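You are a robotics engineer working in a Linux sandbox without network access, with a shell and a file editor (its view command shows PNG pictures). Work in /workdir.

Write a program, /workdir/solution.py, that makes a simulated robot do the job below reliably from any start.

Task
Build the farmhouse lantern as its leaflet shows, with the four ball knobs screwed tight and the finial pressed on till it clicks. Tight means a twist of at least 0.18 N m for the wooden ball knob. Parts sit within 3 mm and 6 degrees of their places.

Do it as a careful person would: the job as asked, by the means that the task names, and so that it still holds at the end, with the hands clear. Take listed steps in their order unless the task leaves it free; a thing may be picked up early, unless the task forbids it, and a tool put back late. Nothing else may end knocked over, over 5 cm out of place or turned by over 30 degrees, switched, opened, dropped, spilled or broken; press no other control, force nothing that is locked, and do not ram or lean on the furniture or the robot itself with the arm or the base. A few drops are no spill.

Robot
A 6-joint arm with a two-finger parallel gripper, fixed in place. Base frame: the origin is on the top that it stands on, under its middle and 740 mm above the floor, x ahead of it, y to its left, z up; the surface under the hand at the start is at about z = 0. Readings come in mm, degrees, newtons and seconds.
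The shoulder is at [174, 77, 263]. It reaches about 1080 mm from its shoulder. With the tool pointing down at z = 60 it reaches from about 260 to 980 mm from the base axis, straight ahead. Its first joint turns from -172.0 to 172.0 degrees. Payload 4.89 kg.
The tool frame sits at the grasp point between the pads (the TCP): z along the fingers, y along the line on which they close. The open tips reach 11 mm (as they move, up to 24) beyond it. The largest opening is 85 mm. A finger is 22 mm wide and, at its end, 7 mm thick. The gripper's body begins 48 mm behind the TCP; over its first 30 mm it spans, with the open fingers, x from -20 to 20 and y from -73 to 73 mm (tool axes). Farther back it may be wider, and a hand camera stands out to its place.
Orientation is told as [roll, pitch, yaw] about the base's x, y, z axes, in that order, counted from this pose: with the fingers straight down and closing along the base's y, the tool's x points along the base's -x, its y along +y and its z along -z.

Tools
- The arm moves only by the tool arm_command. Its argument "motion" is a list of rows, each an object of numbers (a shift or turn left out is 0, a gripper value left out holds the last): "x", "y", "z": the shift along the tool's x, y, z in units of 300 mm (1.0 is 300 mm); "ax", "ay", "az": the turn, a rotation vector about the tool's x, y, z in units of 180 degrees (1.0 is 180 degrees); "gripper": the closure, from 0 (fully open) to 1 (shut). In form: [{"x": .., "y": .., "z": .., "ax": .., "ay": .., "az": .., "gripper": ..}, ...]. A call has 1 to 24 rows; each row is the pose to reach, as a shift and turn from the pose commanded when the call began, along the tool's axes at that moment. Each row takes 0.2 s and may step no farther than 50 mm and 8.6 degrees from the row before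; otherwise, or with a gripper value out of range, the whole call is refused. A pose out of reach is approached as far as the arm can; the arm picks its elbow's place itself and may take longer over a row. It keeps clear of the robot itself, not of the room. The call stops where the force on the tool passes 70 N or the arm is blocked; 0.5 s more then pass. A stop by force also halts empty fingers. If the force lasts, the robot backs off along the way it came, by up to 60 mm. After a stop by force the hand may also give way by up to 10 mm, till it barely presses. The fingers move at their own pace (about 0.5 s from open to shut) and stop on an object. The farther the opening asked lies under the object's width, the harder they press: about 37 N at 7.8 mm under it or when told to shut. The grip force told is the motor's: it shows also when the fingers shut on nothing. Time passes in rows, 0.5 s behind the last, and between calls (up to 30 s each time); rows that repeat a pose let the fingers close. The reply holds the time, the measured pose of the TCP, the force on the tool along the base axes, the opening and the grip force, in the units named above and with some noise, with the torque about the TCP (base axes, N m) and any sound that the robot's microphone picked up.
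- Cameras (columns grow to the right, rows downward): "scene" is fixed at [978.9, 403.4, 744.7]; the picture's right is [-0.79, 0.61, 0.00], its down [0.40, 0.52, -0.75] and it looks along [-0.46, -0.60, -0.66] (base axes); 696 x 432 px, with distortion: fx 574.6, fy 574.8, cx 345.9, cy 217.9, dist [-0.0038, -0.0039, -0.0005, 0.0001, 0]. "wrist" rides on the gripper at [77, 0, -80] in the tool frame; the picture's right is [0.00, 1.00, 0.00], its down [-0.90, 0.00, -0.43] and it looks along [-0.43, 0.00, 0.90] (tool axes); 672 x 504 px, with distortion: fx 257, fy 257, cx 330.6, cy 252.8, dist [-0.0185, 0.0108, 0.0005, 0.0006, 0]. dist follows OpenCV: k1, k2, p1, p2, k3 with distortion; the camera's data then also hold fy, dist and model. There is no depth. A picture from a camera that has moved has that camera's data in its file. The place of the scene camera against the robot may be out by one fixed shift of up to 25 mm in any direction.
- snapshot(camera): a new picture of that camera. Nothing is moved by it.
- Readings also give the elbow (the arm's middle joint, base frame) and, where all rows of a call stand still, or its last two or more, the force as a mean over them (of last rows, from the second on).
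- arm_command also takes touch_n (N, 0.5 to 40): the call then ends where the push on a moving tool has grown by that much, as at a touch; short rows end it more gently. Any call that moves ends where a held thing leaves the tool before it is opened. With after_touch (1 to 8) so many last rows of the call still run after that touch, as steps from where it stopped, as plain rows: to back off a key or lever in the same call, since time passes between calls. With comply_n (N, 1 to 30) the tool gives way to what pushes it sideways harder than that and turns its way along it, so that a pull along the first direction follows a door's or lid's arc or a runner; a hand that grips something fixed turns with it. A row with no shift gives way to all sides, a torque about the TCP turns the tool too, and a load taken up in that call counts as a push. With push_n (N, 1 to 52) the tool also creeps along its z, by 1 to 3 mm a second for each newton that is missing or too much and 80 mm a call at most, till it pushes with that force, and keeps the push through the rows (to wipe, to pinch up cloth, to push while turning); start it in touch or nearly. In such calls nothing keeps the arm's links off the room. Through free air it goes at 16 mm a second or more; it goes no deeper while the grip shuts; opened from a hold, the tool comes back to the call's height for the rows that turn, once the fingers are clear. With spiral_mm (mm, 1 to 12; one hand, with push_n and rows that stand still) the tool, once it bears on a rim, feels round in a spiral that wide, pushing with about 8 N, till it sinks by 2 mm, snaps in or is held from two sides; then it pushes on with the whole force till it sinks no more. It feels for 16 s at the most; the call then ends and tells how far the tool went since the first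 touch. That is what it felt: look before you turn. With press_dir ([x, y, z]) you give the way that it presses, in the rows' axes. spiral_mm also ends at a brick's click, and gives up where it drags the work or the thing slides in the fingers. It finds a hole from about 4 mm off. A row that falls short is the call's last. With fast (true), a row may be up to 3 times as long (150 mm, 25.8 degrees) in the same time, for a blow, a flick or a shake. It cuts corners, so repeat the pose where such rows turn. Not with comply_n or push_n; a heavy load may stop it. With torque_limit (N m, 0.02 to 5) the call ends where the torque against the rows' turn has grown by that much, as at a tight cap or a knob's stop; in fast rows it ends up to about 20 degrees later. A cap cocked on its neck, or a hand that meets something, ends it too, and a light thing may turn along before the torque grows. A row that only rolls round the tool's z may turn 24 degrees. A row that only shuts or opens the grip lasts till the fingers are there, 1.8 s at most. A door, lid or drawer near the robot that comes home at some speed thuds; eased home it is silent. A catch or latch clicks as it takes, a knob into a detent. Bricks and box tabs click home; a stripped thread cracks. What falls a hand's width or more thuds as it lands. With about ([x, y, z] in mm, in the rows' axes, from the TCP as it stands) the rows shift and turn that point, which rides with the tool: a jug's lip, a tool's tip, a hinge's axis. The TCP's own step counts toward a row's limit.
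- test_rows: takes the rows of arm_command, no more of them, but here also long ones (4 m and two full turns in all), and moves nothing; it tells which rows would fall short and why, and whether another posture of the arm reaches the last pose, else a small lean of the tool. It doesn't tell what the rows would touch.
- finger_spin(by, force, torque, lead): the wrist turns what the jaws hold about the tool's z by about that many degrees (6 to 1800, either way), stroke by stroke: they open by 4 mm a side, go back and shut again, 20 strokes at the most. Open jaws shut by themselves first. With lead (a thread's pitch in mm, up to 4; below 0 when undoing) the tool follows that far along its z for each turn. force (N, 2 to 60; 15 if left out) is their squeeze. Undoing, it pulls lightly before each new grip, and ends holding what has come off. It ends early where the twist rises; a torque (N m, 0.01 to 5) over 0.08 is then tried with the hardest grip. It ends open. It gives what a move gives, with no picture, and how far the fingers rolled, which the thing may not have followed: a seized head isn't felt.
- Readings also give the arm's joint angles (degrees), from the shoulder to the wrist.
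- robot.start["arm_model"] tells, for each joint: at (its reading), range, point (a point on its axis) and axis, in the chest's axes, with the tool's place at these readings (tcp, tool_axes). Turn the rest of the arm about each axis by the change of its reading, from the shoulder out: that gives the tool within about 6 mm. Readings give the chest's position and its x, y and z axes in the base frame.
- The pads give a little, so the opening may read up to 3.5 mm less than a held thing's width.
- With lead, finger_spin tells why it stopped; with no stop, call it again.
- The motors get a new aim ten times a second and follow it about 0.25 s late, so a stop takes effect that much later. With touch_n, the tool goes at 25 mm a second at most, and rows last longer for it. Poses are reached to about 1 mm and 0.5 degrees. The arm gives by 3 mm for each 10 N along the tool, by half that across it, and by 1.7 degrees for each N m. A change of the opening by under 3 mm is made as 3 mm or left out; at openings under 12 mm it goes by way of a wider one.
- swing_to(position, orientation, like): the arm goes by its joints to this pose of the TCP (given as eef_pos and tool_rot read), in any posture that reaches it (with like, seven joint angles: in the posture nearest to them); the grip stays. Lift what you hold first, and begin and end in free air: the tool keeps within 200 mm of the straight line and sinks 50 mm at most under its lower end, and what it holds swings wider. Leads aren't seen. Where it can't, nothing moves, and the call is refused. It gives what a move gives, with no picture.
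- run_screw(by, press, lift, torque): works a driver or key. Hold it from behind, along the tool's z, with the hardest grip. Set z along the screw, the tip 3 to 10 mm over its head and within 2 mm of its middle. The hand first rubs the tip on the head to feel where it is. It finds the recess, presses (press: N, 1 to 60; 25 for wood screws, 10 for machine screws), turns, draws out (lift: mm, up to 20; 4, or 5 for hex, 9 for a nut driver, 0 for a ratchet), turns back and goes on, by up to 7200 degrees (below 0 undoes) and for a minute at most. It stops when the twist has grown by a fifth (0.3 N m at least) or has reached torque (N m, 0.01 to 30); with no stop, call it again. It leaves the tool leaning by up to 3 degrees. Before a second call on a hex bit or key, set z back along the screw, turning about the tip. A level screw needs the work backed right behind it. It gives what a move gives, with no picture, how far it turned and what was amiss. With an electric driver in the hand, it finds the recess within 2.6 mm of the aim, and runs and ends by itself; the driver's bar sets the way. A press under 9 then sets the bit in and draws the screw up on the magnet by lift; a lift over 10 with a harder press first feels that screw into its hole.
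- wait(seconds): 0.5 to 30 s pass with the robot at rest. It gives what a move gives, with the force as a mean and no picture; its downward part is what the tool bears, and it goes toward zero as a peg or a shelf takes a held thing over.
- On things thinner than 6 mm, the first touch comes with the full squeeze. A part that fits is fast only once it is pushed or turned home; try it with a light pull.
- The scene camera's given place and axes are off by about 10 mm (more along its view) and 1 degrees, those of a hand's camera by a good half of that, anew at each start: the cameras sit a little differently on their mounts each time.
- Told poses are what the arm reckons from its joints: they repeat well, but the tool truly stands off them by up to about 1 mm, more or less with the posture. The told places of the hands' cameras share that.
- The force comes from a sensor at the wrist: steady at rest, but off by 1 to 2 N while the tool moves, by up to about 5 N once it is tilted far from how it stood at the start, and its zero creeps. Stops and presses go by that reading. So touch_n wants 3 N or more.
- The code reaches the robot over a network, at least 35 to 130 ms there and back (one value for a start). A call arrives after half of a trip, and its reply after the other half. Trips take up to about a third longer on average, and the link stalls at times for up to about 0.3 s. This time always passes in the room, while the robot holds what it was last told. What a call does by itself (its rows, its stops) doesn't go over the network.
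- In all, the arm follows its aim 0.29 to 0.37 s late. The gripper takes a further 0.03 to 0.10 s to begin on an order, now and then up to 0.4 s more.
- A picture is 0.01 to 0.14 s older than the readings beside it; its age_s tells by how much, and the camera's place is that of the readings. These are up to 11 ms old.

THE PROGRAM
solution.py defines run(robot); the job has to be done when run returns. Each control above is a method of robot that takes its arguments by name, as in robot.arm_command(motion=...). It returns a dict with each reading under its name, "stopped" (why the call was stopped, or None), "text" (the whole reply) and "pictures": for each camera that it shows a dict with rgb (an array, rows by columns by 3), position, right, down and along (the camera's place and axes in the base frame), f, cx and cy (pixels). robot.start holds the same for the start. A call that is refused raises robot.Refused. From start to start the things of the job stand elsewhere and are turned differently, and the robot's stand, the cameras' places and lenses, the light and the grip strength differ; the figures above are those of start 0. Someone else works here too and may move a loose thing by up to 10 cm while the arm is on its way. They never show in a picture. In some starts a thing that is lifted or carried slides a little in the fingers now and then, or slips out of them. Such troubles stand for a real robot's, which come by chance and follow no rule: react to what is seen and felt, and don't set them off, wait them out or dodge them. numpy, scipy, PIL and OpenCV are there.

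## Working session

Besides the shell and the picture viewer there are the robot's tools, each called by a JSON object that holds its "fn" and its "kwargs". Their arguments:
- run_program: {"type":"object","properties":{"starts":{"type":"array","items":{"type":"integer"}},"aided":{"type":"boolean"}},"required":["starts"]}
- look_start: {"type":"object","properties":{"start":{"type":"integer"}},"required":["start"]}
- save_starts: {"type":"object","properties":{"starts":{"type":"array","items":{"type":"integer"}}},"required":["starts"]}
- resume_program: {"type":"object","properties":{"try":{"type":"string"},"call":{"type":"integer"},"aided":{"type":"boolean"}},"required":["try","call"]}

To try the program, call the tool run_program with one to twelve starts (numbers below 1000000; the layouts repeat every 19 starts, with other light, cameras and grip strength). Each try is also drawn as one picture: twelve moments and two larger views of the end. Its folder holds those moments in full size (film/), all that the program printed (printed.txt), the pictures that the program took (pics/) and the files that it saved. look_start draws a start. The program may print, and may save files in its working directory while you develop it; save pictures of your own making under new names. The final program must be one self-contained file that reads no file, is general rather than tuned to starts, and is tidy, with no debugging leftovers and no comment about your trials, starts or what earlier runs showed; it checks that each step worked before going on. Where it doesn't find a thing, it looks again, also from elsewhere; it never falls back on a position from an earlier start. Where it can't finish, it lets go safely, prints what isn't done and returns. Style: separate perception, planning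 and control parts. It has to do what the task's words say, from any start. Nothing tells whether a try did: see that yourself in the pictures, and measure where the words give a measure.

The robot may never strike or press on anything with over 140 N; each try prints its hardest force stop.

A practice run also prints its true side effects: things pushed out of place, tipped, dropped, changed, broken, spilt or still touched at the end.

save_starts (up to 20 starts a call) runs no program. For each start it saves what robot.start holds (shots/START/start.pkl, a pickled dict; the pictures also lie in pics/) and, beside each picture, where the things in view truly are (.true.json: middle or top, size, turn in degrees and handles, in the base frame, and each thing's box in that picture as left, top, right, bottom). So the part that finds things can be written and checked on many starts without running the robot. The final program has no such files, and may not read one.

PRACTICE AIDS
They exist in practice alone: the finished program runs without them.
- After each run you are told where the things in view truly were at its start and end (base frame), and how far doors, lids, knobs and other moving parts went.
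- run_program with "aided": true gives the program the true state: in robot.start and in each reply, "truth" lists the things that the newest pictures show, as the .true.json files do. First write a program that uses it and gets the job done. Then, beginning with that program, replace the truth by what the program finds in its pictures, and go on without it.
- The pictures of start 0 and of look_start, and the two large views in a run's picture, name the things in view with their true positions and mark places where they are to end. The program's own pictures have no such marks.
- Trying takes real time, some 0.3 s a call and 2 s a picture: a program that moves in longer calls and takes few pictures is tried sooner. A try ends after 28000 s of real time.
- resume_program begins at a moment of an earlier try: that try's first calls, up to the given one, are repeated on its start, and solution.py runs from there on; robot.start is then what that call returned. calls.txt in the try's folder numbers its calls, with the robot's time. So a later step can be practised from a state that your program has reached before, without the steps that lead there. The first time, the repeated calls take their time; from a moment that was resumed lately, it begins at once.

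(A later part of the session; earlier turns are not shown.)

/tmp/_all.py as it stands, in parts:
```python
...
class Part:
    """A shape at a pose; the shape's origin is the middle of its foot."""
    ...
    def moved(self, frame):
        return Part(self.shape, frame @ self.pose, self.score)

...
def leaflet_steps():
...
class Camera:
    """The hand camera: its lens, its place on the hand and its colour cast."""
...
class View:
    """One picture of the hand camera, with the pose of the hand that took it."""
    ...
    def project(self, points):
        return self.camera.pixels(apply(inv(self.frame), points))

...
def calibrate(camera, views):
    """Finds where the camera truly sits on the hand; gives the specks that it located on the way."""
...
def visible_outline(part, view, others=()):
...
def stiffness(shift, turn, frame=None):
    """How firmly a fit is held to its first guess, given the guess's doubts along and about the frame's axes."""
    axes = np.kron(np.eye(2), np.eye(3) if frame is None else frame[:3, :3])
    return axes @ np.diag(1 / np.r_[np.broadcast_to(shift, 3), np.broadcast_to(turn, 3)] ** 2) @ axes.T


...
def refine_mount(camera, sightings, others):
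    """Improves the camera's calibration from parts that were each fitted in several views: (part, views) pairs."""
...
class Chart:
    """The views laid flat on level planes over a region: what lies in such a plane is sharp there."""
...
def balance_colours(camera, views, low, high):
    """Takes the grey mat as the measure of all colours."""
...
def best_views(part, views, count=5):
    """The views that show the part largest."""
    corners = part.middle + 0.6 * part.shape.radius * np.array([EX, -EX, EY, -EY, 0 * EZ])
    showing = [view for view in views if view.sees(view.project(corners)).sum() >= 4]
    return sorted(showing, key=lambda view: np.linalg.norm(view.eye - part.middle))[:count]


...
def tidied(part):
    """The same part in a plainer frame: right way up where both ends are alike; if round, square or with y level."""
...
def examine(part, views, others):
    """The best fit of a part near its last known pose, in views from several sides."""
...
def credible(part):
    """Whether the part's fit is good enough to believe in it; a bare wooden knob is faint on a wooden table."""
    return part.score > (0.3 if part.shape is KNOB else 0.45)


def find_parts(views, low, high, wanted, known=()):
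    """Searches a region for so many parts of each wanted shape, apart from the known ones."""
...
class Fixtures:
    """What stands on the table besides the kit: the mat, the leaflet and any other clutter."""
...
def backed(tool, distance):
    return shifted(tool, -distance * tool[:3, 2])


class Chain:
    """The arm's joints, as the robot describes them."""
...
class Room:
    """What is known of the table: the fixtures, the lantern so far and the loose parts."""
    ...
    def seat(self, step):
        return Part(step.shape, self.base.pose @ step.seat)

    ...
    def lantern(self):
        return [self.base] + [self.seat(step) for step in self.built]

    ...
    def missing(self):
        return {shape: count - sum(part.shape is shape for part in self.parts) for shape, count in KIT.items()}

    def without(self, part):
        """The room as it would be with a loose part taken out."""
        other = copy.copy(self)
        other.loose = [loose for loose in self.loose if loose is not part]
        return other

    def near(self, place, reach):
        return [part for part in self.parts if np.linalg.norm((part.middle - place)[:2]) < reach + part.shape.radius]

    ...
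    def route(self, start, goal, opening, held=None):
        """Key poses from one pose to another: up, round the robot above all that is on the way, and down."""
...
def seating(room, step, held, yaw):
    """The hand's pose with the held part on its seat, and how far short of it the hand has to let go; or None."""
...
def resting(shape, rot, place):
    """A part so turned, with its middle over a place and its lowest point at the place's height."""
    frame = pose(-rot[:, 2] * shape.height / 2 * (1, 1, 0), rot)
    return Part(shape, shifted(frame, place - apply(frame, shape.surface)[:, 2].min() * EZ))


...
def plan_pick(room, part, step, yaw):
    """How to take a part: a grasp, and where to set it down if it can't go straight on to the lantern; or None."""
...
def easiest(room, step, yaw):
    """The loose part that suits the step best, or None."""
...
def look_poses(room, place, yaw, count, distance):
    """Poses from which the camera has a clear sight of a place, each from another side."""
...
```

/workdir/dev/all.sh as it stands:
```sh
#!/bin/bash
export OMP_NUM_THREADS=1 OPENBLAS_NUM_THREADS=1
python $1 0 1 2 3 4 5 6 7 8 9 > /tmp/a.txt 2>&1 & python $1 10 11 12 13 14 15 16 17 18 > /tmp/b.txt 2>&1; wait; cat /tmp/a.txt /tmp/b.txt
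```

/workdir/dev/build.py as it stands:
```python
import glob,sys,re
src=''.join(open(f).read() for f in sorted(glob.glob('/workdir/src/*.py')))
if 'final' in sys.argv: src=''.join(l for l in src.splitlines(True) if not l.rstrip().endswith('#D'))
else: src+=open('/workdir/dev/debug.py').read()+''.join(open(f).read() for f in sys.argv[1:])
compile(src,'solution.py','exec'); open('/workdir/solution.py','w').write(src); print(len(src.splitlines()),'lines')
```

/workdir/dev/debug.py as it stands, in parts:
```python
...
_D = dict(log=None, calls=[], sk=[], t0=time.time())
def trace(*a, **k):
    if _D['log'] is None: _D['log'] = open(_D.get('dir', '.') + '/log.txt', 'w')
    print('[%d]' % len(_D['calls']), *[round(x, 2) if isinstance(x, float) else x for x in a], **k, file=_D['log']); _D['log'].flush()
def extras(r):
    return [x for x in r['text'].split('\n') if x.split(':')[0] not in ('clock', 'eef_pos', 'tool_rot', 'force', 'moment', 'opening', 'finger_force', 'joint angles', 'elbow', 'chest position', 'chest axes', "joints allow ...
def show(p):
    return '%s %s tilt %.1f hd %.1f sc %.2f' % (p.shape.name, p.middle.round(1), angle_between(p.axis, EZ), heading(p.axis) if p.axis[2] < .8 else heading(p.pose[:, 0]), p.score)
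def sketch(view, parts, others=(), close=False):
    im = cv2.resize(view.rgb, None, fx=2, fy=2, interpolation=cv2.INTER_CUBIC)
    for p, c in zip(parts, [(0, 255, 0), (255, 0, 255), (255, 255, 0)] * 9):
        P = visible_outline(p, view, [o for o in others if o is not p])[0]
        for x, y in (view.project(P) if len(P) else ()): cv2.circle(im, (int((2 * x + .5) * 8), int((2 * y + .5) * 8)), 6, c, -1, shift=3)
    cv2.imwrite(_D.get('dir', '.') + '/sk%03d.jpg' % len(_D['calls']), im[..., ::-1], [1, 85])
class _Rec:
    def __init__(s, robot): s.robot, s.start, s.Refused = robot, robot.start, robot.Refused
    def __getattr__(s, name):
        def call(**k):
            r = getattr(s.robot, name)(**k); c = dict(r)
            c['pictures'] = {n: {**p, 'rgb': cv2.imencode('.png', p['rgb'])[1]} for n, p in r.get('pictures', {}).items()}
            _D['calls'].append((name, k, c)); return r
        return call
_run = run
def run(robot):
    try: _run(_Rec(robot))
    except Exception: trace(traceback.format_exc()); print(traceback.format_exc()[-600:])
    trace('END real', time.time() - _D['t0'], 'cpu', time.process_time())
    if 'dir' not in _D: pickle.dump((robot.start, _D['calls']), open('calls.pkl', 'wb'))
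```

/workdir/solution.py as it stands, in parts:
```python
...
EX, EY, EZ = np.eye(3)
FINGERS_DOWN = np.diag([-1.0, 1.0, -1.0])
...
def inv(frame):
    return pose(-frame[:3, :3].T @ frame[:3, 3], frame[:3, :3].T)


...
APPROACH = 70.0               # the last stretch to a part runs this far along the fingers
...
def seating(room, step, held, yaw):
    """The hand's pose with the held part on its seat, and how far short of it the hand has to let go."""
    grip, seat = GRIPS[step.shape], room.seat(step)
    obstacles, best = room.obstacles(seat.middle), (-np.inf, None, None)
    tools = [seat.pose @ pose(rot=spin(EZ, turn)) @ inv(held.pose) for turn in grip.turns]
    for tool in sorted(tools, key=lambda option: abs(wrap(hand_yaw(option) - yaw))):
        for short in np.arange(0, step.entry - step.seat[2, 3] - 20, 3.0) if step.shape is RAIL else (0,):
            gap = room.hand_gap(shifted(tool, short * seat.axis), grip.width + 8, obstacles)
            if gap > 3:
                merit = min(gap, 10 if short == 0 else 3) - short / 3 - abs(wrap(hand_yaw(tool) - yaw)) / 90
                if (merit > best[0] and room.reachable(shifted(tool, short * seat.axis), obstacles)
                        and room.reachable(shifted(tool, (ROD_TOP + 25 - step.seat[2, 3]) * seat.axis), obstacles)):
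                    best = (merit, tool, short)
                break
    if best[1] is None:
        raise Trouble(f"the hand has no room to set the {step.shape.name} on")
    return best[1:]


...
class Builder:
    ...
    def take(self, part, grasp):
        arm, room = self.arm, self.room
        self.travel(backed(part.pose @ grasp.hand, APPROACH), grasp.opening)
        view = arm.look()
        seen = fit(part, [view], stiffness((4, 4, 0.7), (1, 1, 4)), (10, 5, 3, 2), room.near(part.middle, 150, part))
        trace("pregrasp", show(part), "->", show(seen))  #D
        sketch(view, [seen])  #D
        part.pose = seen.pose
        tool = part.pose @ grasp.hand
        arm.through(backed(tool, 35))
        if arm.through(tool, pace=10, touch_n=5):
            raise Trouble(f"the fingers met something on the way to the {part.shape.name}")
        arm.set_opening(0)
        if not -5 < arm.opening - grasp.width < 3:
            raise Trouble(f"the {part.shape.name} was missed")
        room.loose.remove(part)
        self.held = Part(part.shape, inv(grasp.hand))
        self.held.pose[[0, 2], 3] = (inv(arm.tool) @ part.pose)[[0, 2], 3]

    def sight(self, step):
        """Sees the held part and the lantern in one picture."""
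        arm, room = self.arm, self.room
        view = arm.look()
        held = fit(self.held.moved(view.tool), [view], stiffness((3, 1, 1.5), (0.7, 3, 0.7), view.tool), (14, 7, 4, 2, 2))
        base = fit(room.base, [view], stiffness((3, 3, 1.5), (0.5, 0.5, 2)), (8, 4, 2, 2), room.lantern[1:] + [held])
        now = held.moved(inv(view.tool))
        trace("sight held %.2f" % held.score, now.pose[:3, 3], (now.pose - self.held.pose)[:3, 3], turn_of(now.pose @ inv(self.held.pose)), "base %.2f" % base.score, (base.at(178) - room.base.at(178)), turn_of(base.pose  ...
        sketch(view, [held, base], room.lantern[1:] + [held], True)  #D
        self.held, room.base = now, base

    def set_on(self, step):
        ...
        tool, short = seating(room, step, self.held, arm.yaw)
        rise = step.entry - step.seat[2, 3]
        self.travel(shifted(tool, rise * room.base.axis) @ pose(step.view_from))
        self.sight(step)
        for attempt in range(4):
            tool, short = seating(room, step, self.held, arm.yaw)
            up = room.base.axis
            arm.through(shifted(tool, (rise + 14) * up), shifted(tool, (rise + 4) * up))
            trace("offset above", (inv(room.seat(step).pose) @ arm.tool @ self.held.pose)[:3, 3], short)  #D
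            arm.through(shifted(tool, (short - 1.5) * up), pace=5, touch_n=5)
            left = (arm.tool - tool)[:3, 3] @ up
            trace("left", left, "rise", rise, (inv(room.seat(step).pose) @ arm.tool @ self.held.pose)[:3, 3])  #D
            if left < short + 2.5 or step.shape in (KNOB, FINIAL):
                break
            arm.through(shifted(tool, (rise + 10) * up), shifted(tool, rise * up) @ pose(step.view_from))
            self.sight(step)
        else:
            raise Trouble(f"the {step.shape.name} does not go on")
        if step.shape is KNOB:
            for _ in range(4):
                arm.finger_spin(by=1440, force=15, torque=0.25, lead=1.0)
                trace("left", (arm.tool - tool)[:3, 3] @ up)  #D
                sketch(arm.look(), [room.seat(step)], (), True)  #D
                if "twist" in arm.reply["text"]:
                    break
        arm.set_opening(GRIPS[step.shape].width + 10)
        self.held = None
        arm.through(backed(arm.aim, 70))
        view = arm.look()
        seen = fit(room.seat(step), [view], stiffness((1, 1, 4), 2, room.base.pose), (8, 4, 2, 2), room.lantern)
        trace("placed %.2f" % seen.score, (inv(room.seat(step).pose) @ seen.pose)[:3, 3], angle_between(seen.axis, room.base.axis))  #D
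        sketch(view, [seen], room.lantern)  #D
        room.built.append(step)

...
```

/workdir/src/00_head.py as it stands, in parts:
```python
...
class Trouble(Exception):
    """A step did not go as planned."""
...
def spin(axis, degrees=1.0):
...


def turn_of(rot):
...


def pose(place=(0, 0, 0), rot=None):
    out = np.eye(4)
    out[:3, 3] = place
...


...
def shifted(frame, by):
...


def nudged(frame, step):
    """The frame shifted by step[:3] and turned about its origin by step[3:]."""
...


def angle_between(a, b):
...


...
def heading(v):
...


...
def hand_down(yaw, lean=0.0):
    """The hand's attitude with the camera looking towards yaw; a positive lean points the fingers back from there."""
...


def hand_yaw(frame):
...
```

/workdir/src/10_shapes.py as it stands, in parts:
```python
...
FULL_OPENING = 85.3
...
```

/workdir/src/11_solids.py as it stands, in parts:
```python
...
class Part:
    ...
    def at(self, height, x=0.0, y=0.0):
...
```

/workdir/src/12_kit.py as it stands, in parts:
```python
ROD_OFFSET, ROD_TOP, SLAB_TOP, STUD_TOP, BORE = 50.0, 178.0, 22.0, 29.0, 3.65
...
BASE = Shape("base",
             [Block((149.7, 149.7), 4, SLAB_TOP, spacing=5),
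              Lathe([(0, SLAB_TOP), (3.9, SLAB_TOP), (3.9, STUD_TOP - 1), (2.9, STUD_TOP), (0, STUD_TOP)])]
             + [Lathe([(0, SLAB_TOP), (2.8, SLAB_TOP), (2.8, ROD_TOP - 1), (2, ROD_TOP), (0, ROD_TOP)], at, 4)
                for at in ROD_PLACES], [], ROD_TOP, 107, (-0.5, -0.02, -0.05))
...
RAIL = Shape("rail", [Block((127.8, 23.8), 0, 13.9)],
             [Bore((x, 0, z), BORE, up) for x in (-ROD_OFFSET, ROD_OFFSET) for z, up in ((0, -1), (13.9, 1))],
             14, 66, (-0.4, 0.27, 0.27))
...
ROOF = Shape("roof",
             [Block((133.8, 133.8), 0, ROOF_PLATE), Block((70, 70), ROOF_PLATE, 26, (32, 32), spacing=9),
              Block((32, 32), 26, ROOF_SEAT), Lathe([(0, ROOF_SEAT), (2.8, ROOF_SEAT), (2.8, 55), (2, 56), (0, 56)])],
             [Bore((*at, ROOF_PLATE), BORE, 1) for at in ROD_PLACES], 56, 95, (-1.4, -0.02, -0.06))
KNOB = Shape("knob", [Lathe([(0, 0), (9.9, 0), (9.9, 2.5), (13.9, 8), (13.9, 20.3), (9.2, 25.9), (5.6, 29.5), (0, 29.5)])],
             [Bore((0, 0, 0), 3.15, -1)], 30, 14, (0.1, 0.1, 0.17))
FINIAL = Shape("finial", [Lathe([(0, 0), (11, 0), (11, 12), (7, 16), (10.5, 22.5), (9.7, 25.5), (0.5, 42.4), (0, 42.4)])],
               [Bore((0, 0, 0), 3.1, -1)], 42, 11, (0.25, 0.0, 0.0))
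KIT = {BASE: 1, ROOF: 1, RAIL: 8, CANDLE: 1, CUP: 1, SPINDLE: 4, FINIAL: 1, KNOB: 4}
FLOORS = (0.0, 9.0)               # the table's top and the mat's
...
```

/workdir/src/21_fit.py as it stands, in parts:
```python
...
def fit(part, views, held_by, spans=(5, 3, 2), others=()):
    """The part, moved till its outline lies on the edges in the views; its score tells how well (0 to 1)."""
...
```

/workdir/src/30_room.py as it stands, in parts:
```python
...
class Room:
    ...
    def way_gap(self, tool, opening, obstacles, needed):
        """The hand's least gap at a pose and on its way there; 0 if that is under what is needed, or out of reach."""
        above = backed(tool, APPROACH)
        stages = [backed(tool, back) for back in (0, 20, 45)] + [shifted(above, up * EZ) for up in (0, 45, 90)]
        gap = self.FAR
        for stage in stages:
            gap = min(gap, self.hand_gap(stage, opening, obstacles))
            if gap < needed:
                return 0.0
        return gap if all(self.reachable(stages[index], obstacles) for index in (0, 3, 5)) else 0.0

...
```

```bash
cd /workdir && cat > src/40_arm.py <<'EOF'


# ======================================================================================================================
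# Control
# ======================================================================================================================

class Arm:
    """Moves the hand, and keeps track of the pose that the robot was last told."""
    ROWS, ROW_TURN = 22, 7.6

    def __init__(self, robot):
        self.robot = robot
        self.note(robot.start)
        self.aim = self.tool
        self.camera = Camera(robot.start["pictures"]["wrist"], self.tool)

    def note(self, reply):
        self.reply, self.opening = reply, reply["opening"]
        self.tool = pose(reply["eef_pos"], Rotation.from_euler("xyz", reply["tool_rot"], degrees=True).as_matrix() @ FINGERS_DOWN)

    @property
    def yaw(self):
        return hand_yaw(self.tool)

    def rows(self, poses):
        return [dict(zip(("x", "y", "z", "ax", "ay", "az"), np.r_[step[:3, 3] / 300, turn_of(step) / 180].tolist()))
                for step in inv(self.aim) @ np.array(poses)]

    def can_follow(self, keys):
        """Whether the robot finds the way through the key poses within its reach."""
        keys = keys[::-(len(keys) // 20 + 1)][::-1]
        text = self.robot.test_rows(motion=self.rows(keys))["text"]
        if "fall short" in text: trace("test", text, keys[-1][:3, 3])  #D
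        return "fall short" not in text

    def send(self, poses, opening=None, **options):
        """Sends one call; gives the reason if the hand did not get to the last pose."""
        rows = self.rows(poses)
        if opening is not None:
            rows[0]["gripper"] = float(np.clip((FULL_OPENING - opening) / 86, 0, 1)) if opening else 1.0
        way = np.linalg.norm((poses[-1] - self.aim)[:3, 3])
        self.note(self.robot.arm_command(motion=rows, **options))
        self.aim = poses[-1]
        error = np.r_[(self.tool - self.aim)[:3, 3], turn_of(self.tool @ inv(self.aim))]
        stopped = self.reply["stopped"] or ("out of reach" if abs(error).max() > 3 and "out of reach" in self.reply["text"] else None)
        trace("rows", len(rows), opening, options, self.tool[:3, 3], "err", error, "F", self.reply["force"], "op", self.opening, stopped, extras(self.reply))  #D
        if stopped or "push_n" in options or abs(error).max() > 3:
            self.aim = self.tool
        elif way > 1.5:
            self.aim = nudged(self.aim, error * np.repeat((0.25 if way < 100 else 0.6, 0.5), 3))
        return stopped

    def through(self, *keys, pace=45.0, opening=None, **options):
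        """Goes in straight lines through the key poses, so many mm a row; gives the reason if it was stopped."""
        poses = [self.aim]
        for key in keys:
            step = np.r_[(key - poses[-1])[:3, 3], turn_of(key @ inv(poses[-1]))]
            count = int(np.ceil(max(np.linalg.norm(step[:3]) / pace, np.linalg.norm(step[3:]) / self.ROW_TURN) - 1e-3))
            poses += [nudged(poses[-1], step * share) for share in np.linspace(0, 1, count + 1)[1:]]
        poses = poses[1:] + [keys[-1]] * (1 if options else 2)
        for first in range(0, len(poses), self.ROWS):
            stopped = self.send(poses[first:first + self.ROWS], opening if first == 0 else None, **options)
            if stopped:
                return stopped
        return None

    def set_opening(self, opening):
        """Opens or shuts the fingers; 0 shuts them hard."""
        self.send([self.aim] * 2, opening)

    def look(self):
        picture = self.robot.snapshot(camera="wrist")["pictures"]["wrist"]
        return View(self.camera, picture, self.tool[:3, 3], self.opening)

    def finger_spin(self, **options):
        self.note(self.robot.finger_spin(**options))
        self.aim = self.tool
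        trace("spin", options, self.tool[:3, 3], self.yaw, "F", self.reply["force"], "M", self.reply["moment"], "op", self.opening, self.reply["stopped"], extras(self.reply))  #D
        return self.reply["text"]
EOF
cat > src/50_job.py <<'EOF'


# ======================================================================================================================
# The job
# ======================================================================================================================

TABLE_LOW, TABLE_HIGH = (-150, -600), (1050, 110)
SURVEY = [((600, -100, 290), 0, 0), ((830, -100, 270), 0, 0), ((800, -330, 270), 0, 0), ((800, -350, 270), -70, 0),
          ((600, -370, 290), -90, 0), ((400, -370, 290), -90, 0), ((190, -400, 290), -110, 0), ((130, -400, 290), -170, 0),
          ((300, -280, 290), -180, 0), ((500, -200, 290), -180, 0), ((500, -200, 290), -90, 25), ((500, -250, 290), 0, -20),
          ((400, -130, 290), 70, 0), ((680, -130, 290), 90, 0)]
SEARCH_PLACES = [np.array([x, y, FLOORS[1]]) for x in (30, 280, 540, 800) for y in (-480, -260, -40) if x > 100 or y < -300]
SEARCH_REACH = 180.0
PROBES = [(0, 0), (0, 0), (1.3, 0), (-1.3, 0), (0, 1.3), (0, -1.3), (2.6, 0), (-2.6, 0)]


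class Builder:
    def __init__(self, robot):
        self.arm, self.chain = Arm(robot), Chain(robot.start)
        self.room = None
        self.held = None          # the part in the hand, in the tool's frame
        self.width = None         # the opening at which it was gripped
        self.last_place = None    # where a part was last handled

    # ---- moving ----

    def move(self, *keys, **options):
        """Goes through the key poses; tells whether a touch ended the move."""
        stopped = self.arm.through(*keys, **options)
        if self.held and self.arm.opening < self.width - 5:
            name, self.held, self.last_place = self.held.shape.name, None, self.arm.tool[:3, 3] * (1, 1, 0)
            raise Trouble(f"the {name} slipped out of the fingers")
        if stopped and "touch_n" not in options or stopped == "out of reach":
            raise Trouble(f"the arm was stopped: {stopped}")
        return bool(stopped)

    def travel(self, goal, opening=None, then=None):
        """Goes over everything to a pose, if the robot can get there and on to a further one."""
        arm = self.arm
        keys = self.room.route(arm.aim, goal, max(arm.opening, opening or 0), self.held)
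        ends = [goal] if then is None else [goal, then]
        if not arm.can_follow(keys[:-1] + ends):
            self.room.shunned.append((ends[-1], 2))
            raise Trouble("a pose is out of the robot's reach")
        self.move(*keys, opening=opening)

    # ---- looking ----

    def survey(self):
        """Looks over the whole table, calibrates the camera and finds the kit."""
        arm, views = self.arm, []
        self.move(shifted(arm.tool, max(300 - arm.tool[2, 3], 0) * EZ))
        for place, yaw, lean in SURVEY:
            self.move(pose(place, hand_down(yaw, lean)))
            views.append(arm.look())
        specks = calibrate(arm.camera, views)
        balance_colours(arm.camera, views, TABLE_LOW, TABLE_HIGH)
        parts = find_parts(views, TABLE_LOW, TABLE_HIGH, KIT)
        if not any(part.shape is BASE for part in parts):
            raise Trouble("the base was not found")
        parts = [examine(part, best_views(part, views, 8), parts) if part.shape is BASE else part for part in parts]
        for _ in range(3):
            refine_mount(arm.camera, [(part, best_views(part, views, 8)) for part in parts if part.score > 0.55], parts)
            parts = [fit(part, best_views(part, views, 8), stiffness(3, 3), (3, 2), parts) for part in parts]
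        fixtures = Fixtures(Chart(views, TABLE_LOW, TABLE_HIGH), specks, [part for part in parts if part.shape in (BASE, ROOF)])
        self.room = Room(self.chain, fixtures, [tidied(part) for part in parts])
        self.last_place = self.room.base.middle
        trace("survey", *[show(part) for part in self.room.parts], sep="\n")  #D

    def look_at(self, place, count, distance):
        views = []
        for tool in look_poses(self.room, place, self.arm.yaw, count, distance):
            try:
                self.travel(tool, FULL_OPENING)
                views.append(self.arm.look())
            except Trouble:
                self.withdraw()
        return views

    def recheck(self, part, views):
        """Puts a new fit of a loose part in the place of the old one; strikes the part out if it is not there."""
        room = self.room
        room.loose.remove(part)
        seen = examine(part, views, room.near(part.middle, 150))
        trace("examine", show(part), "->", show(seen), len(views))  #D
        sketch(views[-1], [seen], room.near(part.middle, 150), views[:-1])  #D
        if not credible(seen):
            return None
        room.loose.append(seen)
        return seen

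    def look_about(self, place):
        """Takes stock of the loose parts round a place."""
        room, views = self.room, self.look_at(place, 4, 210)
        for part in list(room.loose):
            if np.linalg.norm((part.middle - place)[:2]) < SEARCH_REACH and len(best_views(part, views)) > 1:
                self.recheck(part, best_views(part, views))
        found = find_parts(views, place[:2] - SEARCH_REACH, place[:2] + SEARCH_REACH, room.missing(), room.parts)
        trace("look about", place, [show(part) for part in found])  #D
        room.loose += [part for part in found if credible(part)]

    def find(self, step):
        """A loose part for the step, seen from close by; the table is searched if none is where it was."""
        places = [self.last_place] + sorted(SEARCH_PLACES, key=lambda place: np.linalg.norm(place - self.last_place))
        for _ in range(2 * len(places)):
            part = easiest(self.room, step, self.arm.yaw)
            if part:
                place = part.at(min(part.shape.height / 2, 25))
                views = self.look_at(place, 3 if part.shape is KNOB else 2, 125 + part.shape.radius / 3)
                seen = self.recheck(part, views) if len(views) > 1 else part
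                if seen:
                    return seen
                self.look_about(place * (1, 1, 0))
            elif places:
                self.look_about(places.pop(0))
        raise Trouble(f"no {step.shape.name} was found")

    def sight(self):
        """Sees the held part and the lantern in one picture."""
        arm, room = self.arm, self.room
        view = arm.look()
        held = fit(self.held.moved(view.tool), [view], stiffness((3, 1, 1.5), (0.7, 3, 0.7), view.tool), (14, 7, 4, 2, 2))
        base = fit(room.base, [view], stiffness((3, 3, 0.5), (0.3, 0.3, 2)), (8, 4, 2, 2), room.lantern[1:] + [held])
        now = held.moved(inv(view.tool))
        trace("sight held %.2f" % held.score, now.pose[:3, 3], (now.pose - self.held.pose)[:3, 3], turn_of(now.pose @ inv(self.held.pose)), "base %.2f" % base.score, (base.at(178) - room.base.at(178)), turn_of(base.pose @ inv(room.base.pose)))  #D
        sketch(view, [held, base], room.lantern[1:] + [held])  #D
        self.held, room.base = now, base

    # ---- handling ----

    def take(self, part, grasp):
        arm, room, name = self.arm, self.room, part.shape.name
        tool = part.pose @ grasp.hand
        self.travel(backed(tool, APPROACH), grasp.opening, tool)
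        view = arm.look()
        seen = fit(part, [view], stiffness((4, 4, 0.5), (0.7, 0.7, 4)), (8, 4, 2, 2), room.without(part).near(part.middle, 150))
        trace("pregrasp", show(part), "->", show(seen))  #D
        sketch(view, [seen])  #D
        if seen.score < 0.55 * part.score or np.linalg.norm(seen.middle - part.middle) > 4:
            raise Trouble(f"the {name} is no longer where it was")
        part.pose, self.last_place = seen.pose, seen.middle * (1, 1, 0)
        tool = part.pose @ grasp.hand
        self.move(backed(tool, 35))
        if self.move(tool, pace=10, touch_n=5) and np.linalg.norm((arm.tool - tool)[:3, 3]) > 2.5:
            room.shunned.append((tool, 1))
            raise Trouble(f"the fingers met something on the way to the {name}")
        arm.set_opening(0)
        if not -5 < arm.opening - grasp.width < 3:
            raise Trouble(f"the {name} was missed")
        room.loose.remove(part)
        self.held, self.width = Part(part.shape, inv(grasp.hand)), arm.opening
        self.held.pose[[0, 2], 3] = (inv(arm.tool) @ part.pose)[[0, 2], 3]
        self.move(shifted(arm.aim, 25 * EZ), pace=15)

    def release(self, spare):
        self.arm.set_opening(self.width + spare)
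        self.held = None
        self.move(backed(self.arm.aim, 12), backed(self.arm.aim, APPROACH), pace=30)

    def set_down(self, down):
        """Sets the held part down on the mat."""
        tool = down.pose @ inv(self.held.pose)
        self.travel(shifted(tool, 30 * EZ), then=tool)
        self.move(shifted(tool, -4 * EZ), pace=6, touch_n=4)
        trace("down", (self.arm.tool - tool)[:3, 3])  #D
        self.release(10)
        if down.shape is RAIL:
            down = resting(RAIL, spin(EZ, heading(down.pose[:3, 0])), down.middle * (1, 1, 0) + FLOORS[1] * EZ)
        self.room.loose.append(tidied(Part(down.shape, down.pose, 1.0)))
        self.last_place = down.middle * (1, 1, 0)

    def withdraw(self):
        """Gets the empty hand out from between things."""
        arm = self.arm
        if arm.tool[2, 3] < ROD_TOP + 80:
            arm.set_opening(min(arm.opening + 10, FULL_OPENING))
            arm.through(backed(arm.aim, 40), shifted(backed(arm.aim, 40), 30 * EZ), pace=20)

    def fetch(self, step):
        """Takes a part for the step in the hand, after standing it up or moving it if need be."""
        for _ in range(5):
            part = self.find(step)
            plan = plan_pick(self.room, part, step, self.arm.yaw)
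            if plan is None:
                raise Trouble(f"the hand can't get at the {step.shape.name}")
            grasp, down = plan
            trace("plan", show(part), "merit %.0f" % grasp.merit, "lean %.0f" % angle_between((part.pose @ grasp.hand)[:3, 2], -EZ), down and show(down))  #D
            self.take(part, grasp)
            if down is None:
                return
            self.set_down(down)
        raise Trouble(f"the {step.shape.name} does not stay as it is set down")

    def plan_seat(self, step):
        plan = seating(self.room, step, self.held, self.arm.yaw)
        if plan is None:
            raise Trouble(f"the hand has no room to set the {step.shape.name} on")
        return plan

    def insert(self, step):
        """Threads the held part on and lowers it as far as the hand can go; gives how far it is over its seat."""
        room = self.room
        tool, short = self.plan_seat(step)
        self.travel(shifted(tool, max(step.rise, ROD_TOP - step.seat[2, 3] - 40) * room.base.axis) @ pose(step.view_from),
                    then=shifted(tool, short * room.base.axis))
        if step.entry < ROD_TOP:
            self.sight()
        for probe in PROBES:
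            tool, up = self.plan_seat(step)[0], room.base.axis
            self.move(shifted(tool, step.rise * up) @ pose(step.view_from), pace=30)
            self.sight()
            tool, short = self.plan_seat(step)
            aim, up = tool @ pose((*probe, 0)), room.base.axis
            self.move(shifted(aim, (step.rise + 14) * up), shifted(aim, (step.rise + 5) * up))
            trace("offset above", (inv(room.seat(step).pose) @ self.arm.tool @ self.held.pose)[:3, 3], short)  #D
            self.move(shifted(aim, (short - 2) * up), pace=5, touch_n=5)
            left = (self.arm.tool - tool)[:3, 3] @ up
            trace("left", left, "rise", step.rise, (inv(room.seat(step).pose) @ self.arm.tool @ self.held.pose)[:3, 3])  #D
            if left < short + min(step.rise / 2, 6) or step.shape in (KNOB, FINIAL):
                return left
            self.move(shifted(aim, (step.rise + 10) * up), pace=20)
        raise Trouble(f"the {step.shape.name} does not go on")

    def set_on(self, step):
        arm, room = self.arm, self.room
        left = self.insert(step)
        start = arm.tool
        if step.shape is KNOB:
            for _ in range(4):
                arm.finger_spin(by=1440, force=15, torque=0.25, lead=1.0)
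                trace("left", left + (arm.tool - start)[:3, 3] @ room.base.axis)  #D
                sketch(arm.look(), [room.seat(step)])  #D
                if "twist" in arm.reply["text"]:
                    break
        if step.shape is FINIAL:
            for push in (10, 20, 30, 36):
                arm.send([arm.aim] * 8, push_n=push)
                trace("left", left + (arm.tool - start)[:3, 3] @ room.base.axis)  #D
                if "click" in arm.reply["text"]:
                    break
        self.release(10)
        view = arm.look()
        seen = fit(room.seat(step), [view], stiffness((1, 1, 4), 2, room.base.pose), (8, 4, 2, 2), room.lantern)
        trace("placed %.2f" % seen.score, (inv(room.seat(step).pose) @ seen.pose)[:3, 3], angle_between(seen.axis, room.base.axis))  #D
        sketch(view, [seen], room.lantern)  #D
        room.built.append(step)

    def build(self):
        if self.room is None:
            self.survey()
        for step in leaflet_steps()[len(self.room.built):]:
            checkpoint(self, step)  #D
            for attempt in range(5):
                try:
                    self.fetch(step)
                    self.set_on(step)
                    break
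                except Trouble as trouble:
                    trace("TROUBLE", trouble)  #D
                    if self.held or attempt == 4:
                        raise
                    self.withdraw()


def run(robot):
    builder = Builder(robot)
    resume(builder)  #D
    try:
        builder.build()
    except Trouble as trouble:
        print(trouble)
EOF
python - <<'EOF'
s=open('/workdir/dev/debug.py').read()
a=s.index('def sketch'); b=s.index('class _Rec')
s=s[:a]+'''def sketch(view, parts, others=(), more=()):
    ims = []
    for v in [*more, view]:
        im = cv2.resize(v.rgb, None, fx=2, fy=2, interpolation=cv2.INTER_CUBIC)
        for p, c in zip(parts, [(0, 255, 0), (255, 0, 255), (255, 255, 0)] * 9):
            P = visible_outline(p, v, [o for o in others if o is not p])[0]
            for x, y in (v.project(P) if len(P) else ()): cv2.circle(im, (int((2 * x + .5) * 8), int((2 * y + .5) * 8)), 6, c, -1, shift=3)
        if len(more):
            h = int(np.clip(parts[0].shape.radius * 3.5, 110, 240)); c = np.clip(2 * v.project(parts[0].middle), h, (1344 - h, 1008 - h)).astype(int)
            im = im[c[1] - h:c[1] + h, c[0] - h:c[0] + h]
        ims.append(im)
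    _D['k'] = _D.get('k', 0) + 1 if _D.get('last') == len(_D['calls']) else 0; _D['last'] = len(_D['calls'])
    cv2.imwrite(_D.get('dir', '.') + '/sk%03d%s.jpg' % (len(_D['calls']), '_%d' % _D['k'] if _D['k'] else ''), np.hstack(ims)[..., ::-1], [1, 85])
RESUME = None
def _flat(p): return (p.shape.name, p.pose, p.score)
def _part(n, p, s): return Part(next(x for x in KIT if x.name == n), p, s)
def checkpoint(b, step):
    trace('=====', len(b.room.built), step.shape.name, step.seat[:3, 3], 'clock', b.arm.reply['clock'])
    f = dict(b.room.fixtures.__dict__); f['chart'] = None
    if not _D.get('fx'): pickle.dump((f, b.arm.camera.__dict__, b.chain.__dict__), open(_D.get('dir', '.') + '/ck.pkl', 'wb')); _D['fx'] = 1
    pickle.dump((len(b.room.built), _flat(b.room.base), [_flat(p) for p in b.room.loose], b.arm.aim, b.last_place, b.arm.camera.mount, b.room.shunned), open(_D.get('dir', '.') + '/ck%03d.pkl' % len(_D['calls']), 'wb'))
def load_state(d, call, b):
    f, cam, ch = pickle.load(open(d + '/ck.pkl', 'rb'))
    n, base, loose, aim, last, mount, shunned = pickle.load(open(d + '/ck%03d.pkl' % call, 'rb'))
    fx = Fixtures.__new__(Fixtures); fx.__dict__.update(f); b.arm.camera.__dict__.update(cam); b.chain.__dict__.update(ch); b.arm.camera.mount = mount
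    b.room = Room(b.chain, fx, [_part(*p) for p in [base] + loose]); b.room.built = leaflet_steps()[:n]; b.arm.aim, b.last_place, b.room.shunned = aim, last, shunned
def resume(b):
    if RESUME: load_state(*RESUME, b); _D['calls'] += [None] * RESUME[1]
'''+s[b:]
s=s.replace("def run(robot):\n    try: _run(_Rec(robot))","def run(robot):\n    if RESUME: robot.start = {**pickle.load(open('/workdir/shots/0/start.pkl', 'rb')), **{k: v for k, v in robot.start.items() if k != 'pictures'}}\n    try: _run(_Rec(robot))")
open('/workdir/dev/debug.py','w').write(s)
s=open('/workdir/dev/build.py').read()
s=s.replace("''.join(open(f).read() for f in sys.argv[1:])","''.join(open(f).read() if f.endswith('.py') else 'RESUME = (%r, %d)\\n'%('/workdir/runs/'+f.split(':')[0],int(f.split(':')[1])) for f in sys.argv[1:])")
open('/workdir/dev/build.py','w').write(s)
EOF
python dev/build.py
```

```text
1693 lines
```

{"fn": "run_program", "kwargs": {"starts": [4]}}

```text
start 4: the program ran to its end; ended at 544 s after 371 calls; force stops 0; side effects: lantern rail is still touched; picture: runs/013_start4/film.png
truly, at the start (base frame, mm): slate lantern base middle [437.0, -246.0, 98.0], turned -180.0 degrees; candle cup middle [482.0, -401.0, 20.0], turned -180.0 degrees; flameless candle middle [392.0, -401.0, 51.0], turned -180.0 degrees; lantern rail middle [286.0, -122.0, 16.0], turned 39.0 degrees; lantern rail middle [756.0, -172.0, 16.0], turned -3.0 degrees; lantern rail middle [274.0, -216.0, 16.0], turned 5.0 degrees; lantern rail middle [622.0, -217.0, 16.0], turned 177.0 degrees; white spindle middle [322.0, -435.0, 49.0], turned -54.0 degrees; white spindle middle [552.0, -442.0, 49.0], turned -51.0 degrees; white spindle middle [228.0, -455.0, 49.0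], turned 74.0 degrees; white spindle middle [653.0, -450.0, 49.0], turned 111.0 degrees; lantern rail middle [97.0, -318.0, 16.0], turned -16.0 degrees; lantern rail middle [622.0, -274.0, 16.0], turned 176.0 degrees; lantern rail middle [247.0, -371.0, 16.0], turned 177.0 degrees; lantern rail middle [662.0, -357.0, 16.0], turned -137.0 degrees; lantern roof middle [84.0, -439.0, 37.0], turned 90.0 degrees
truly, at the end (base frame, mm): slate lantern base middle [437.0, -246.0, 98.0], turned -180.0 degrees; candle cup middle [437.0, -246.0, 42.0], turned -179.0 degrees; flameless candle middle [437.0, -246.0, 85.0], turned -179.0 degrees; lantern rail middle [286.0, -122.0, 16.0], turned 39.0 degrees; lantern rail middle [756.0, -172.0, 16.0], turned -3.0 degrees; lantern rail middle [437.0, -295.0, 38.0], turned 0.0 degrees; lantern rail middle [386.0, -246.0, 52.0], turned 91.0 degrees; white spindle middle [486.0, -295.0, 99.0], turned -25.0 degrees; white spindle middle [387.0, -296.0, 99.0], turned -51.0 degrees; white spindle middle [486.0, -196.0, 99.0], turned 75.0 degrees; white spindle middle [387.0, -195.0, 99.0], turned 112.0 degrees; lantern rail middle [97.0, -318.0, 16.0], turned -16.0 degrees; lantern rail middle [437.0, -196.0, 38.0], turned -180.0 degrees; lantern rail middle [247.0, -372.0, 40.0], turned 177.0 degrees; lantern rail middle [486.0, -246.0, 52.0], turned -90.0 degrees; lantern roof middle [84.0, -439.0, 37.0], turned 90.0 degrees
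a pose is out of the robot's reach
```

```bash
cd /workdir && cat > dev/lg.sh <<'EOF'
#!/bin/bash
grep -v "rows .* None *$" /workdir/runs/$1/log.txt | grep -v "offset above" | sed 's/  */ /g; s/the force on the tool changed by as much as was asked/TOUCH/g; s/; the commanded pose now lies on the row.s line, as far along as the tool got//' | cut -c1-${2:-230}
EOF
chmod +x dev/lg.sh; dev/lg.sh 013_start4 | grep -E "examine|test|TROUBLE|=====|END" ; tail -8 runs/013_start4/log.txt | cut -c1-400
```

```text
[29] ===== 0 cup [ 0. 0. 22.] clock 40.5
[35] examine cup [ 482.6 -400.9 19.7] tilt 0.0 hd -0.0 sc 0.79 -> cup [ 482.3 -400.8 20. ] tilt 0.0 hd -0.0 sc 0.68 2
[52] ===== 1 candle [ 0. 0. 34.5] clock 100.8
[58] examine candle [ 392.4 -401.4 50.9] tilt 0.0 hd -0.0 sc 0.71 -> candle [ 392.3 -401.3 51.8] tilt 0.0 hd -0.0 sc 0.62 2
[75] ===== 2 rail [ 0. 50. 22.] clock 129.8
[81] examine rail [ 622. -274.5 16.2] tilt 0.9 hd 176.2 sc 0.92 -> rail [ 622.1 -274.3 16.5] tilt 0.8 hd 176.1 sc 0.91 2
[97] ===== 3 rail [ 0. -50. 22.] clock 162.5
[103] examine rail [ 273.6 -216.4 16. ] tilt 0.3 hd 4.6 sc 0.90 -> rail [ 273.8 -216.5 16.2] tilt 0.1 hd 4.6 sc 0.89 2
[119] ===== 4 rail [-50. 0. 36.] clock 193.9
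[125] examine rail [ 621.8 -217.4 16.2] tilt 0.7 hd 177.2 sc 0.90 -> rail [ 621.7 -217.3 16.4] tilt 0.2 hd 177.2 sc 0.88 2
[141] ===== 5 rail [50. -0. 36.] clock 226.4
[147] examine rail [ 662.2 -357.3 16.4] tilt 0.8 hd 43.5 sc 0.93 -> rail [ 662.5 -357.1 16.6] tilt 0.3 hd 43.5 sc 0.92 2
[163] ===== 6 spindle [50. 50. 50.] clock 259.0
[169] examine spindle [ 228.3 -455.9 49.1] tilt 0.0 hd 0.0 sc 0.80 -> spindle [ 228.5 -455.9 49.3] tilt 0.0 hd 0.0 sc 0.67 2
[186] ===== 7 spindle [-50. 50. 50.] clock 293.8
[192] examine spindle [ 653.4 -450.2 49.6] tilt 0.0 hd 0.0 sc 0.78 -> spindle [ 653.5 -450.4 49.5] tilt 0.0 hd 0.0 sc 0.72 2
[209] ===== 8 spindle [-50. -50. 50.] clock 329.4
[215] examine spindle [ 322.3 -435.5 49.2] tilt 0.0 hd -0.0 sc 0.75 -> spindle [ 322.4 -435.8 49.3] tilt 0.0 hd -0.0 sc 0.75 2
[224] TROUBLE the spindle slipped out of the fingers
[230] examine spindle [ 552.4 -442.7 49.5] tilt 0.0 hd -0.0 sc 0.74 -> spindle [ 552.4 -442.8 49.2] tilt 0.0 hd -0.0 sc 0.74 2
[247] ===== 9 spindle [ 50. -50. 50.] clock 381.4
[257] test would fall short: row 10, 11, 12, 13, 14, 15, 16 (row 10: joint 6 at its end (1 is at the shoulder); short by 2.0 mm and 151.0 degrees; another posture of the arm reaches the last pose) [ 501.47 -493.76 197.34]
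[266] test would fall short: row 10, 11, 12, 13, 14, 15, 16 (row 10: joint 6 at its end (1 is at the shoulder); short by 3.0 mm and 153.0 degrees; another posture of the arm reaches the last pose) [ 468.18 -480. 206.34]
[293] test would fall short: row 15 (row 15: joint 6 at its end (1 is at the shoulder); short by 2.0 mm and 155.0 degrees; another posture of the arm reaches the last pose) [ 728.18 -480. 206.34]
[295] examine knob [ 825.1 -431.3 24.5] tilt 0.0 hd 0.0 sc 0.73 -> knob [ 825.7 -431.8 24.6] tilt 0.0 hd -0.0 sc 0.73 3
[302] test would fall short: row 15, 16, 17, 18, 19 (row 15: joint 6 at its end (1 is at the shoulder); short by 1.0 mm and 121.0 degrees; another posture of the arm reaches the last pose) [ 280. -408.18 206.34]
[306] examine rail [ 247.1 -371.8 15.9] tilt 0.5 hd 177.1 sc 0.89 -> rail [ 247.2 -371.8 16.6] tilt 0.2 hd 177.1 sc 0.90 2
[307] test would fall short: row 10, 11, 12, 13, 14, 15, 16, 17, 18, 19 (row 10: joint 6 at its end (1 is at the shoulder); short by 6.0 mm and 170.0 degrees; another posture of the arm reaches the last pose) [ 371.45 -439.28 156.
[308] test would fall short: row 10, 11, 12, 13, 14, 15, 16 (row 10: joint 6 at its end (1 is at the shoulder); short by 8.0 mm and 168.0 degrees; another posture of the arm reaches the last pose) [ 340.26 -408.08 163.83]
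[309] test would fall short: row 10, 11, 12, 13, 14, 15, 16, 17, 18, 19 (row 10: joint 6 at its end (1 is at the shoulder); short by 7.0 mm and 167.0 degrees; another posture of the arm reaches the last pose) [ 340.26 -404.44 99.0
[309] TROUBLE a pose is out of the robot's reach
[310] test would fall short: row 10, 11, 12, 13, 14, 15, 16, 17, 18, 19 (row 10: joint 6 at its end (1 is at the shoulder); short by 8.0 mm and 168.0 degrees; another posture of the arm reaches the last pose) [ 384.38 -408.08 156.
[314] test would fall short: row 10, 11, 12, 13, 14, 15, 16, 17, 18 (row 10: joint 6 at its end (1 is at the shoulder); short by 3.0 mm and 167.0 degrees; another posture of the arm reaches the last pose) [ 339.31 -411.6 99.09]
[314] TROUBLE a pose is out of the robot's reach
[317] test would fall short: row 10, 11, 12, 13, 14, 15, 16, 17, 18, 19 (row 10: joint 6 at its end (1 is at the shoulder); short by 6.0 mm and 164.0 degrees; another posture of the arm reaches the last pose) [ 371.45 -376.88 156.
[340] examine spindle [ 409. -412.5 49. ] tilt 0.0 hd 0.0 sc 1.00 -> spindle [ 409.3 -412.6 49.6] tilt 0.0 hd 0.0 sc 0.72 2
[357] ===== 10 rail [-50. 0. 130.] clock 526.9
[363] examine rail [ 247.2 -371.8 16.6] tilt 0.2 hd 177.1 sc 0.90 -> rail [ 247. -371.8 16.2] tilt 0.5 hd 177.1 sc 0.89 2
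[371] test would fall short: row 10, 11, 12, 13, 14 (row 10: joint 6 at its end (1 is at the shoulder); short by 6.0 mm and 102.0 degrees; another posture of the arm reaches the last pose) [ 386.47 -246.64 166.25]
[371] TROUBLE a pose is out of the robot's reach
[371] END real 336.54 cpu 83.84
[366] pregrasp rail [ 247.  -371.8   16.2] tilt 0.5 hd 177.1 sc 0.89 -> rail [ 246.8 -371.7   16.2] tilt 0.5 hd 177.1 sc 0.88
[367] rows 3 None {} [ 246.9 -370.6   72.1] err [ 0.16  0.64  0.37  0.29 -0.02  0.02] F [0.5, 0.4, -0.2] op 42.4 None ['hardest press of base, trunk or arm so far: 72 N', 'stops so far: 1']
[368] rows 5 None {'touch_n': 5} [ 247.1 -371.5   36.9] err [ 0.32  0.04  0.17  0.29 -0.02  0.02] F [0.3, 0.3, -0.2] op 42.4 None ['hardest press of base, trunk or arm so far: 72 N', 'stops so far: 1']
[369] rows 2 0 {} [ 247.1 -371.9   37. ] err [ 0.24 -0.37  0.23 -0.16 -0.19  0.11] F [0.7, 0.7, 3.5] op 23.9 None ['hardest press of base, trunk or arm so far: 72 N', 'stops so far: 1']
[370] rows 4 None {} [ 247.4 -371.8   61.7] err [ 0.54 -0.27 -0.07 -0.06 -0.1   0.01] F [0.6, 0.2, -0.9] op 23.9 None ['hardest press of base, trunk or arm so far: 72 N', 'stops so far: 1']
[371] test would fall short: row 10, 11, 12, 13, 14 (row 10: joint 6 at its end (1 is at the shoulder); short by 6.0 mm and 102.0 degrees; another posture of the arm reaches the last pose) [ 386.47 -246.64  166.25]
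[371] TROUBLE a pose is out of the robot's reach
[371] END real 336.54 cpu 83.84
```

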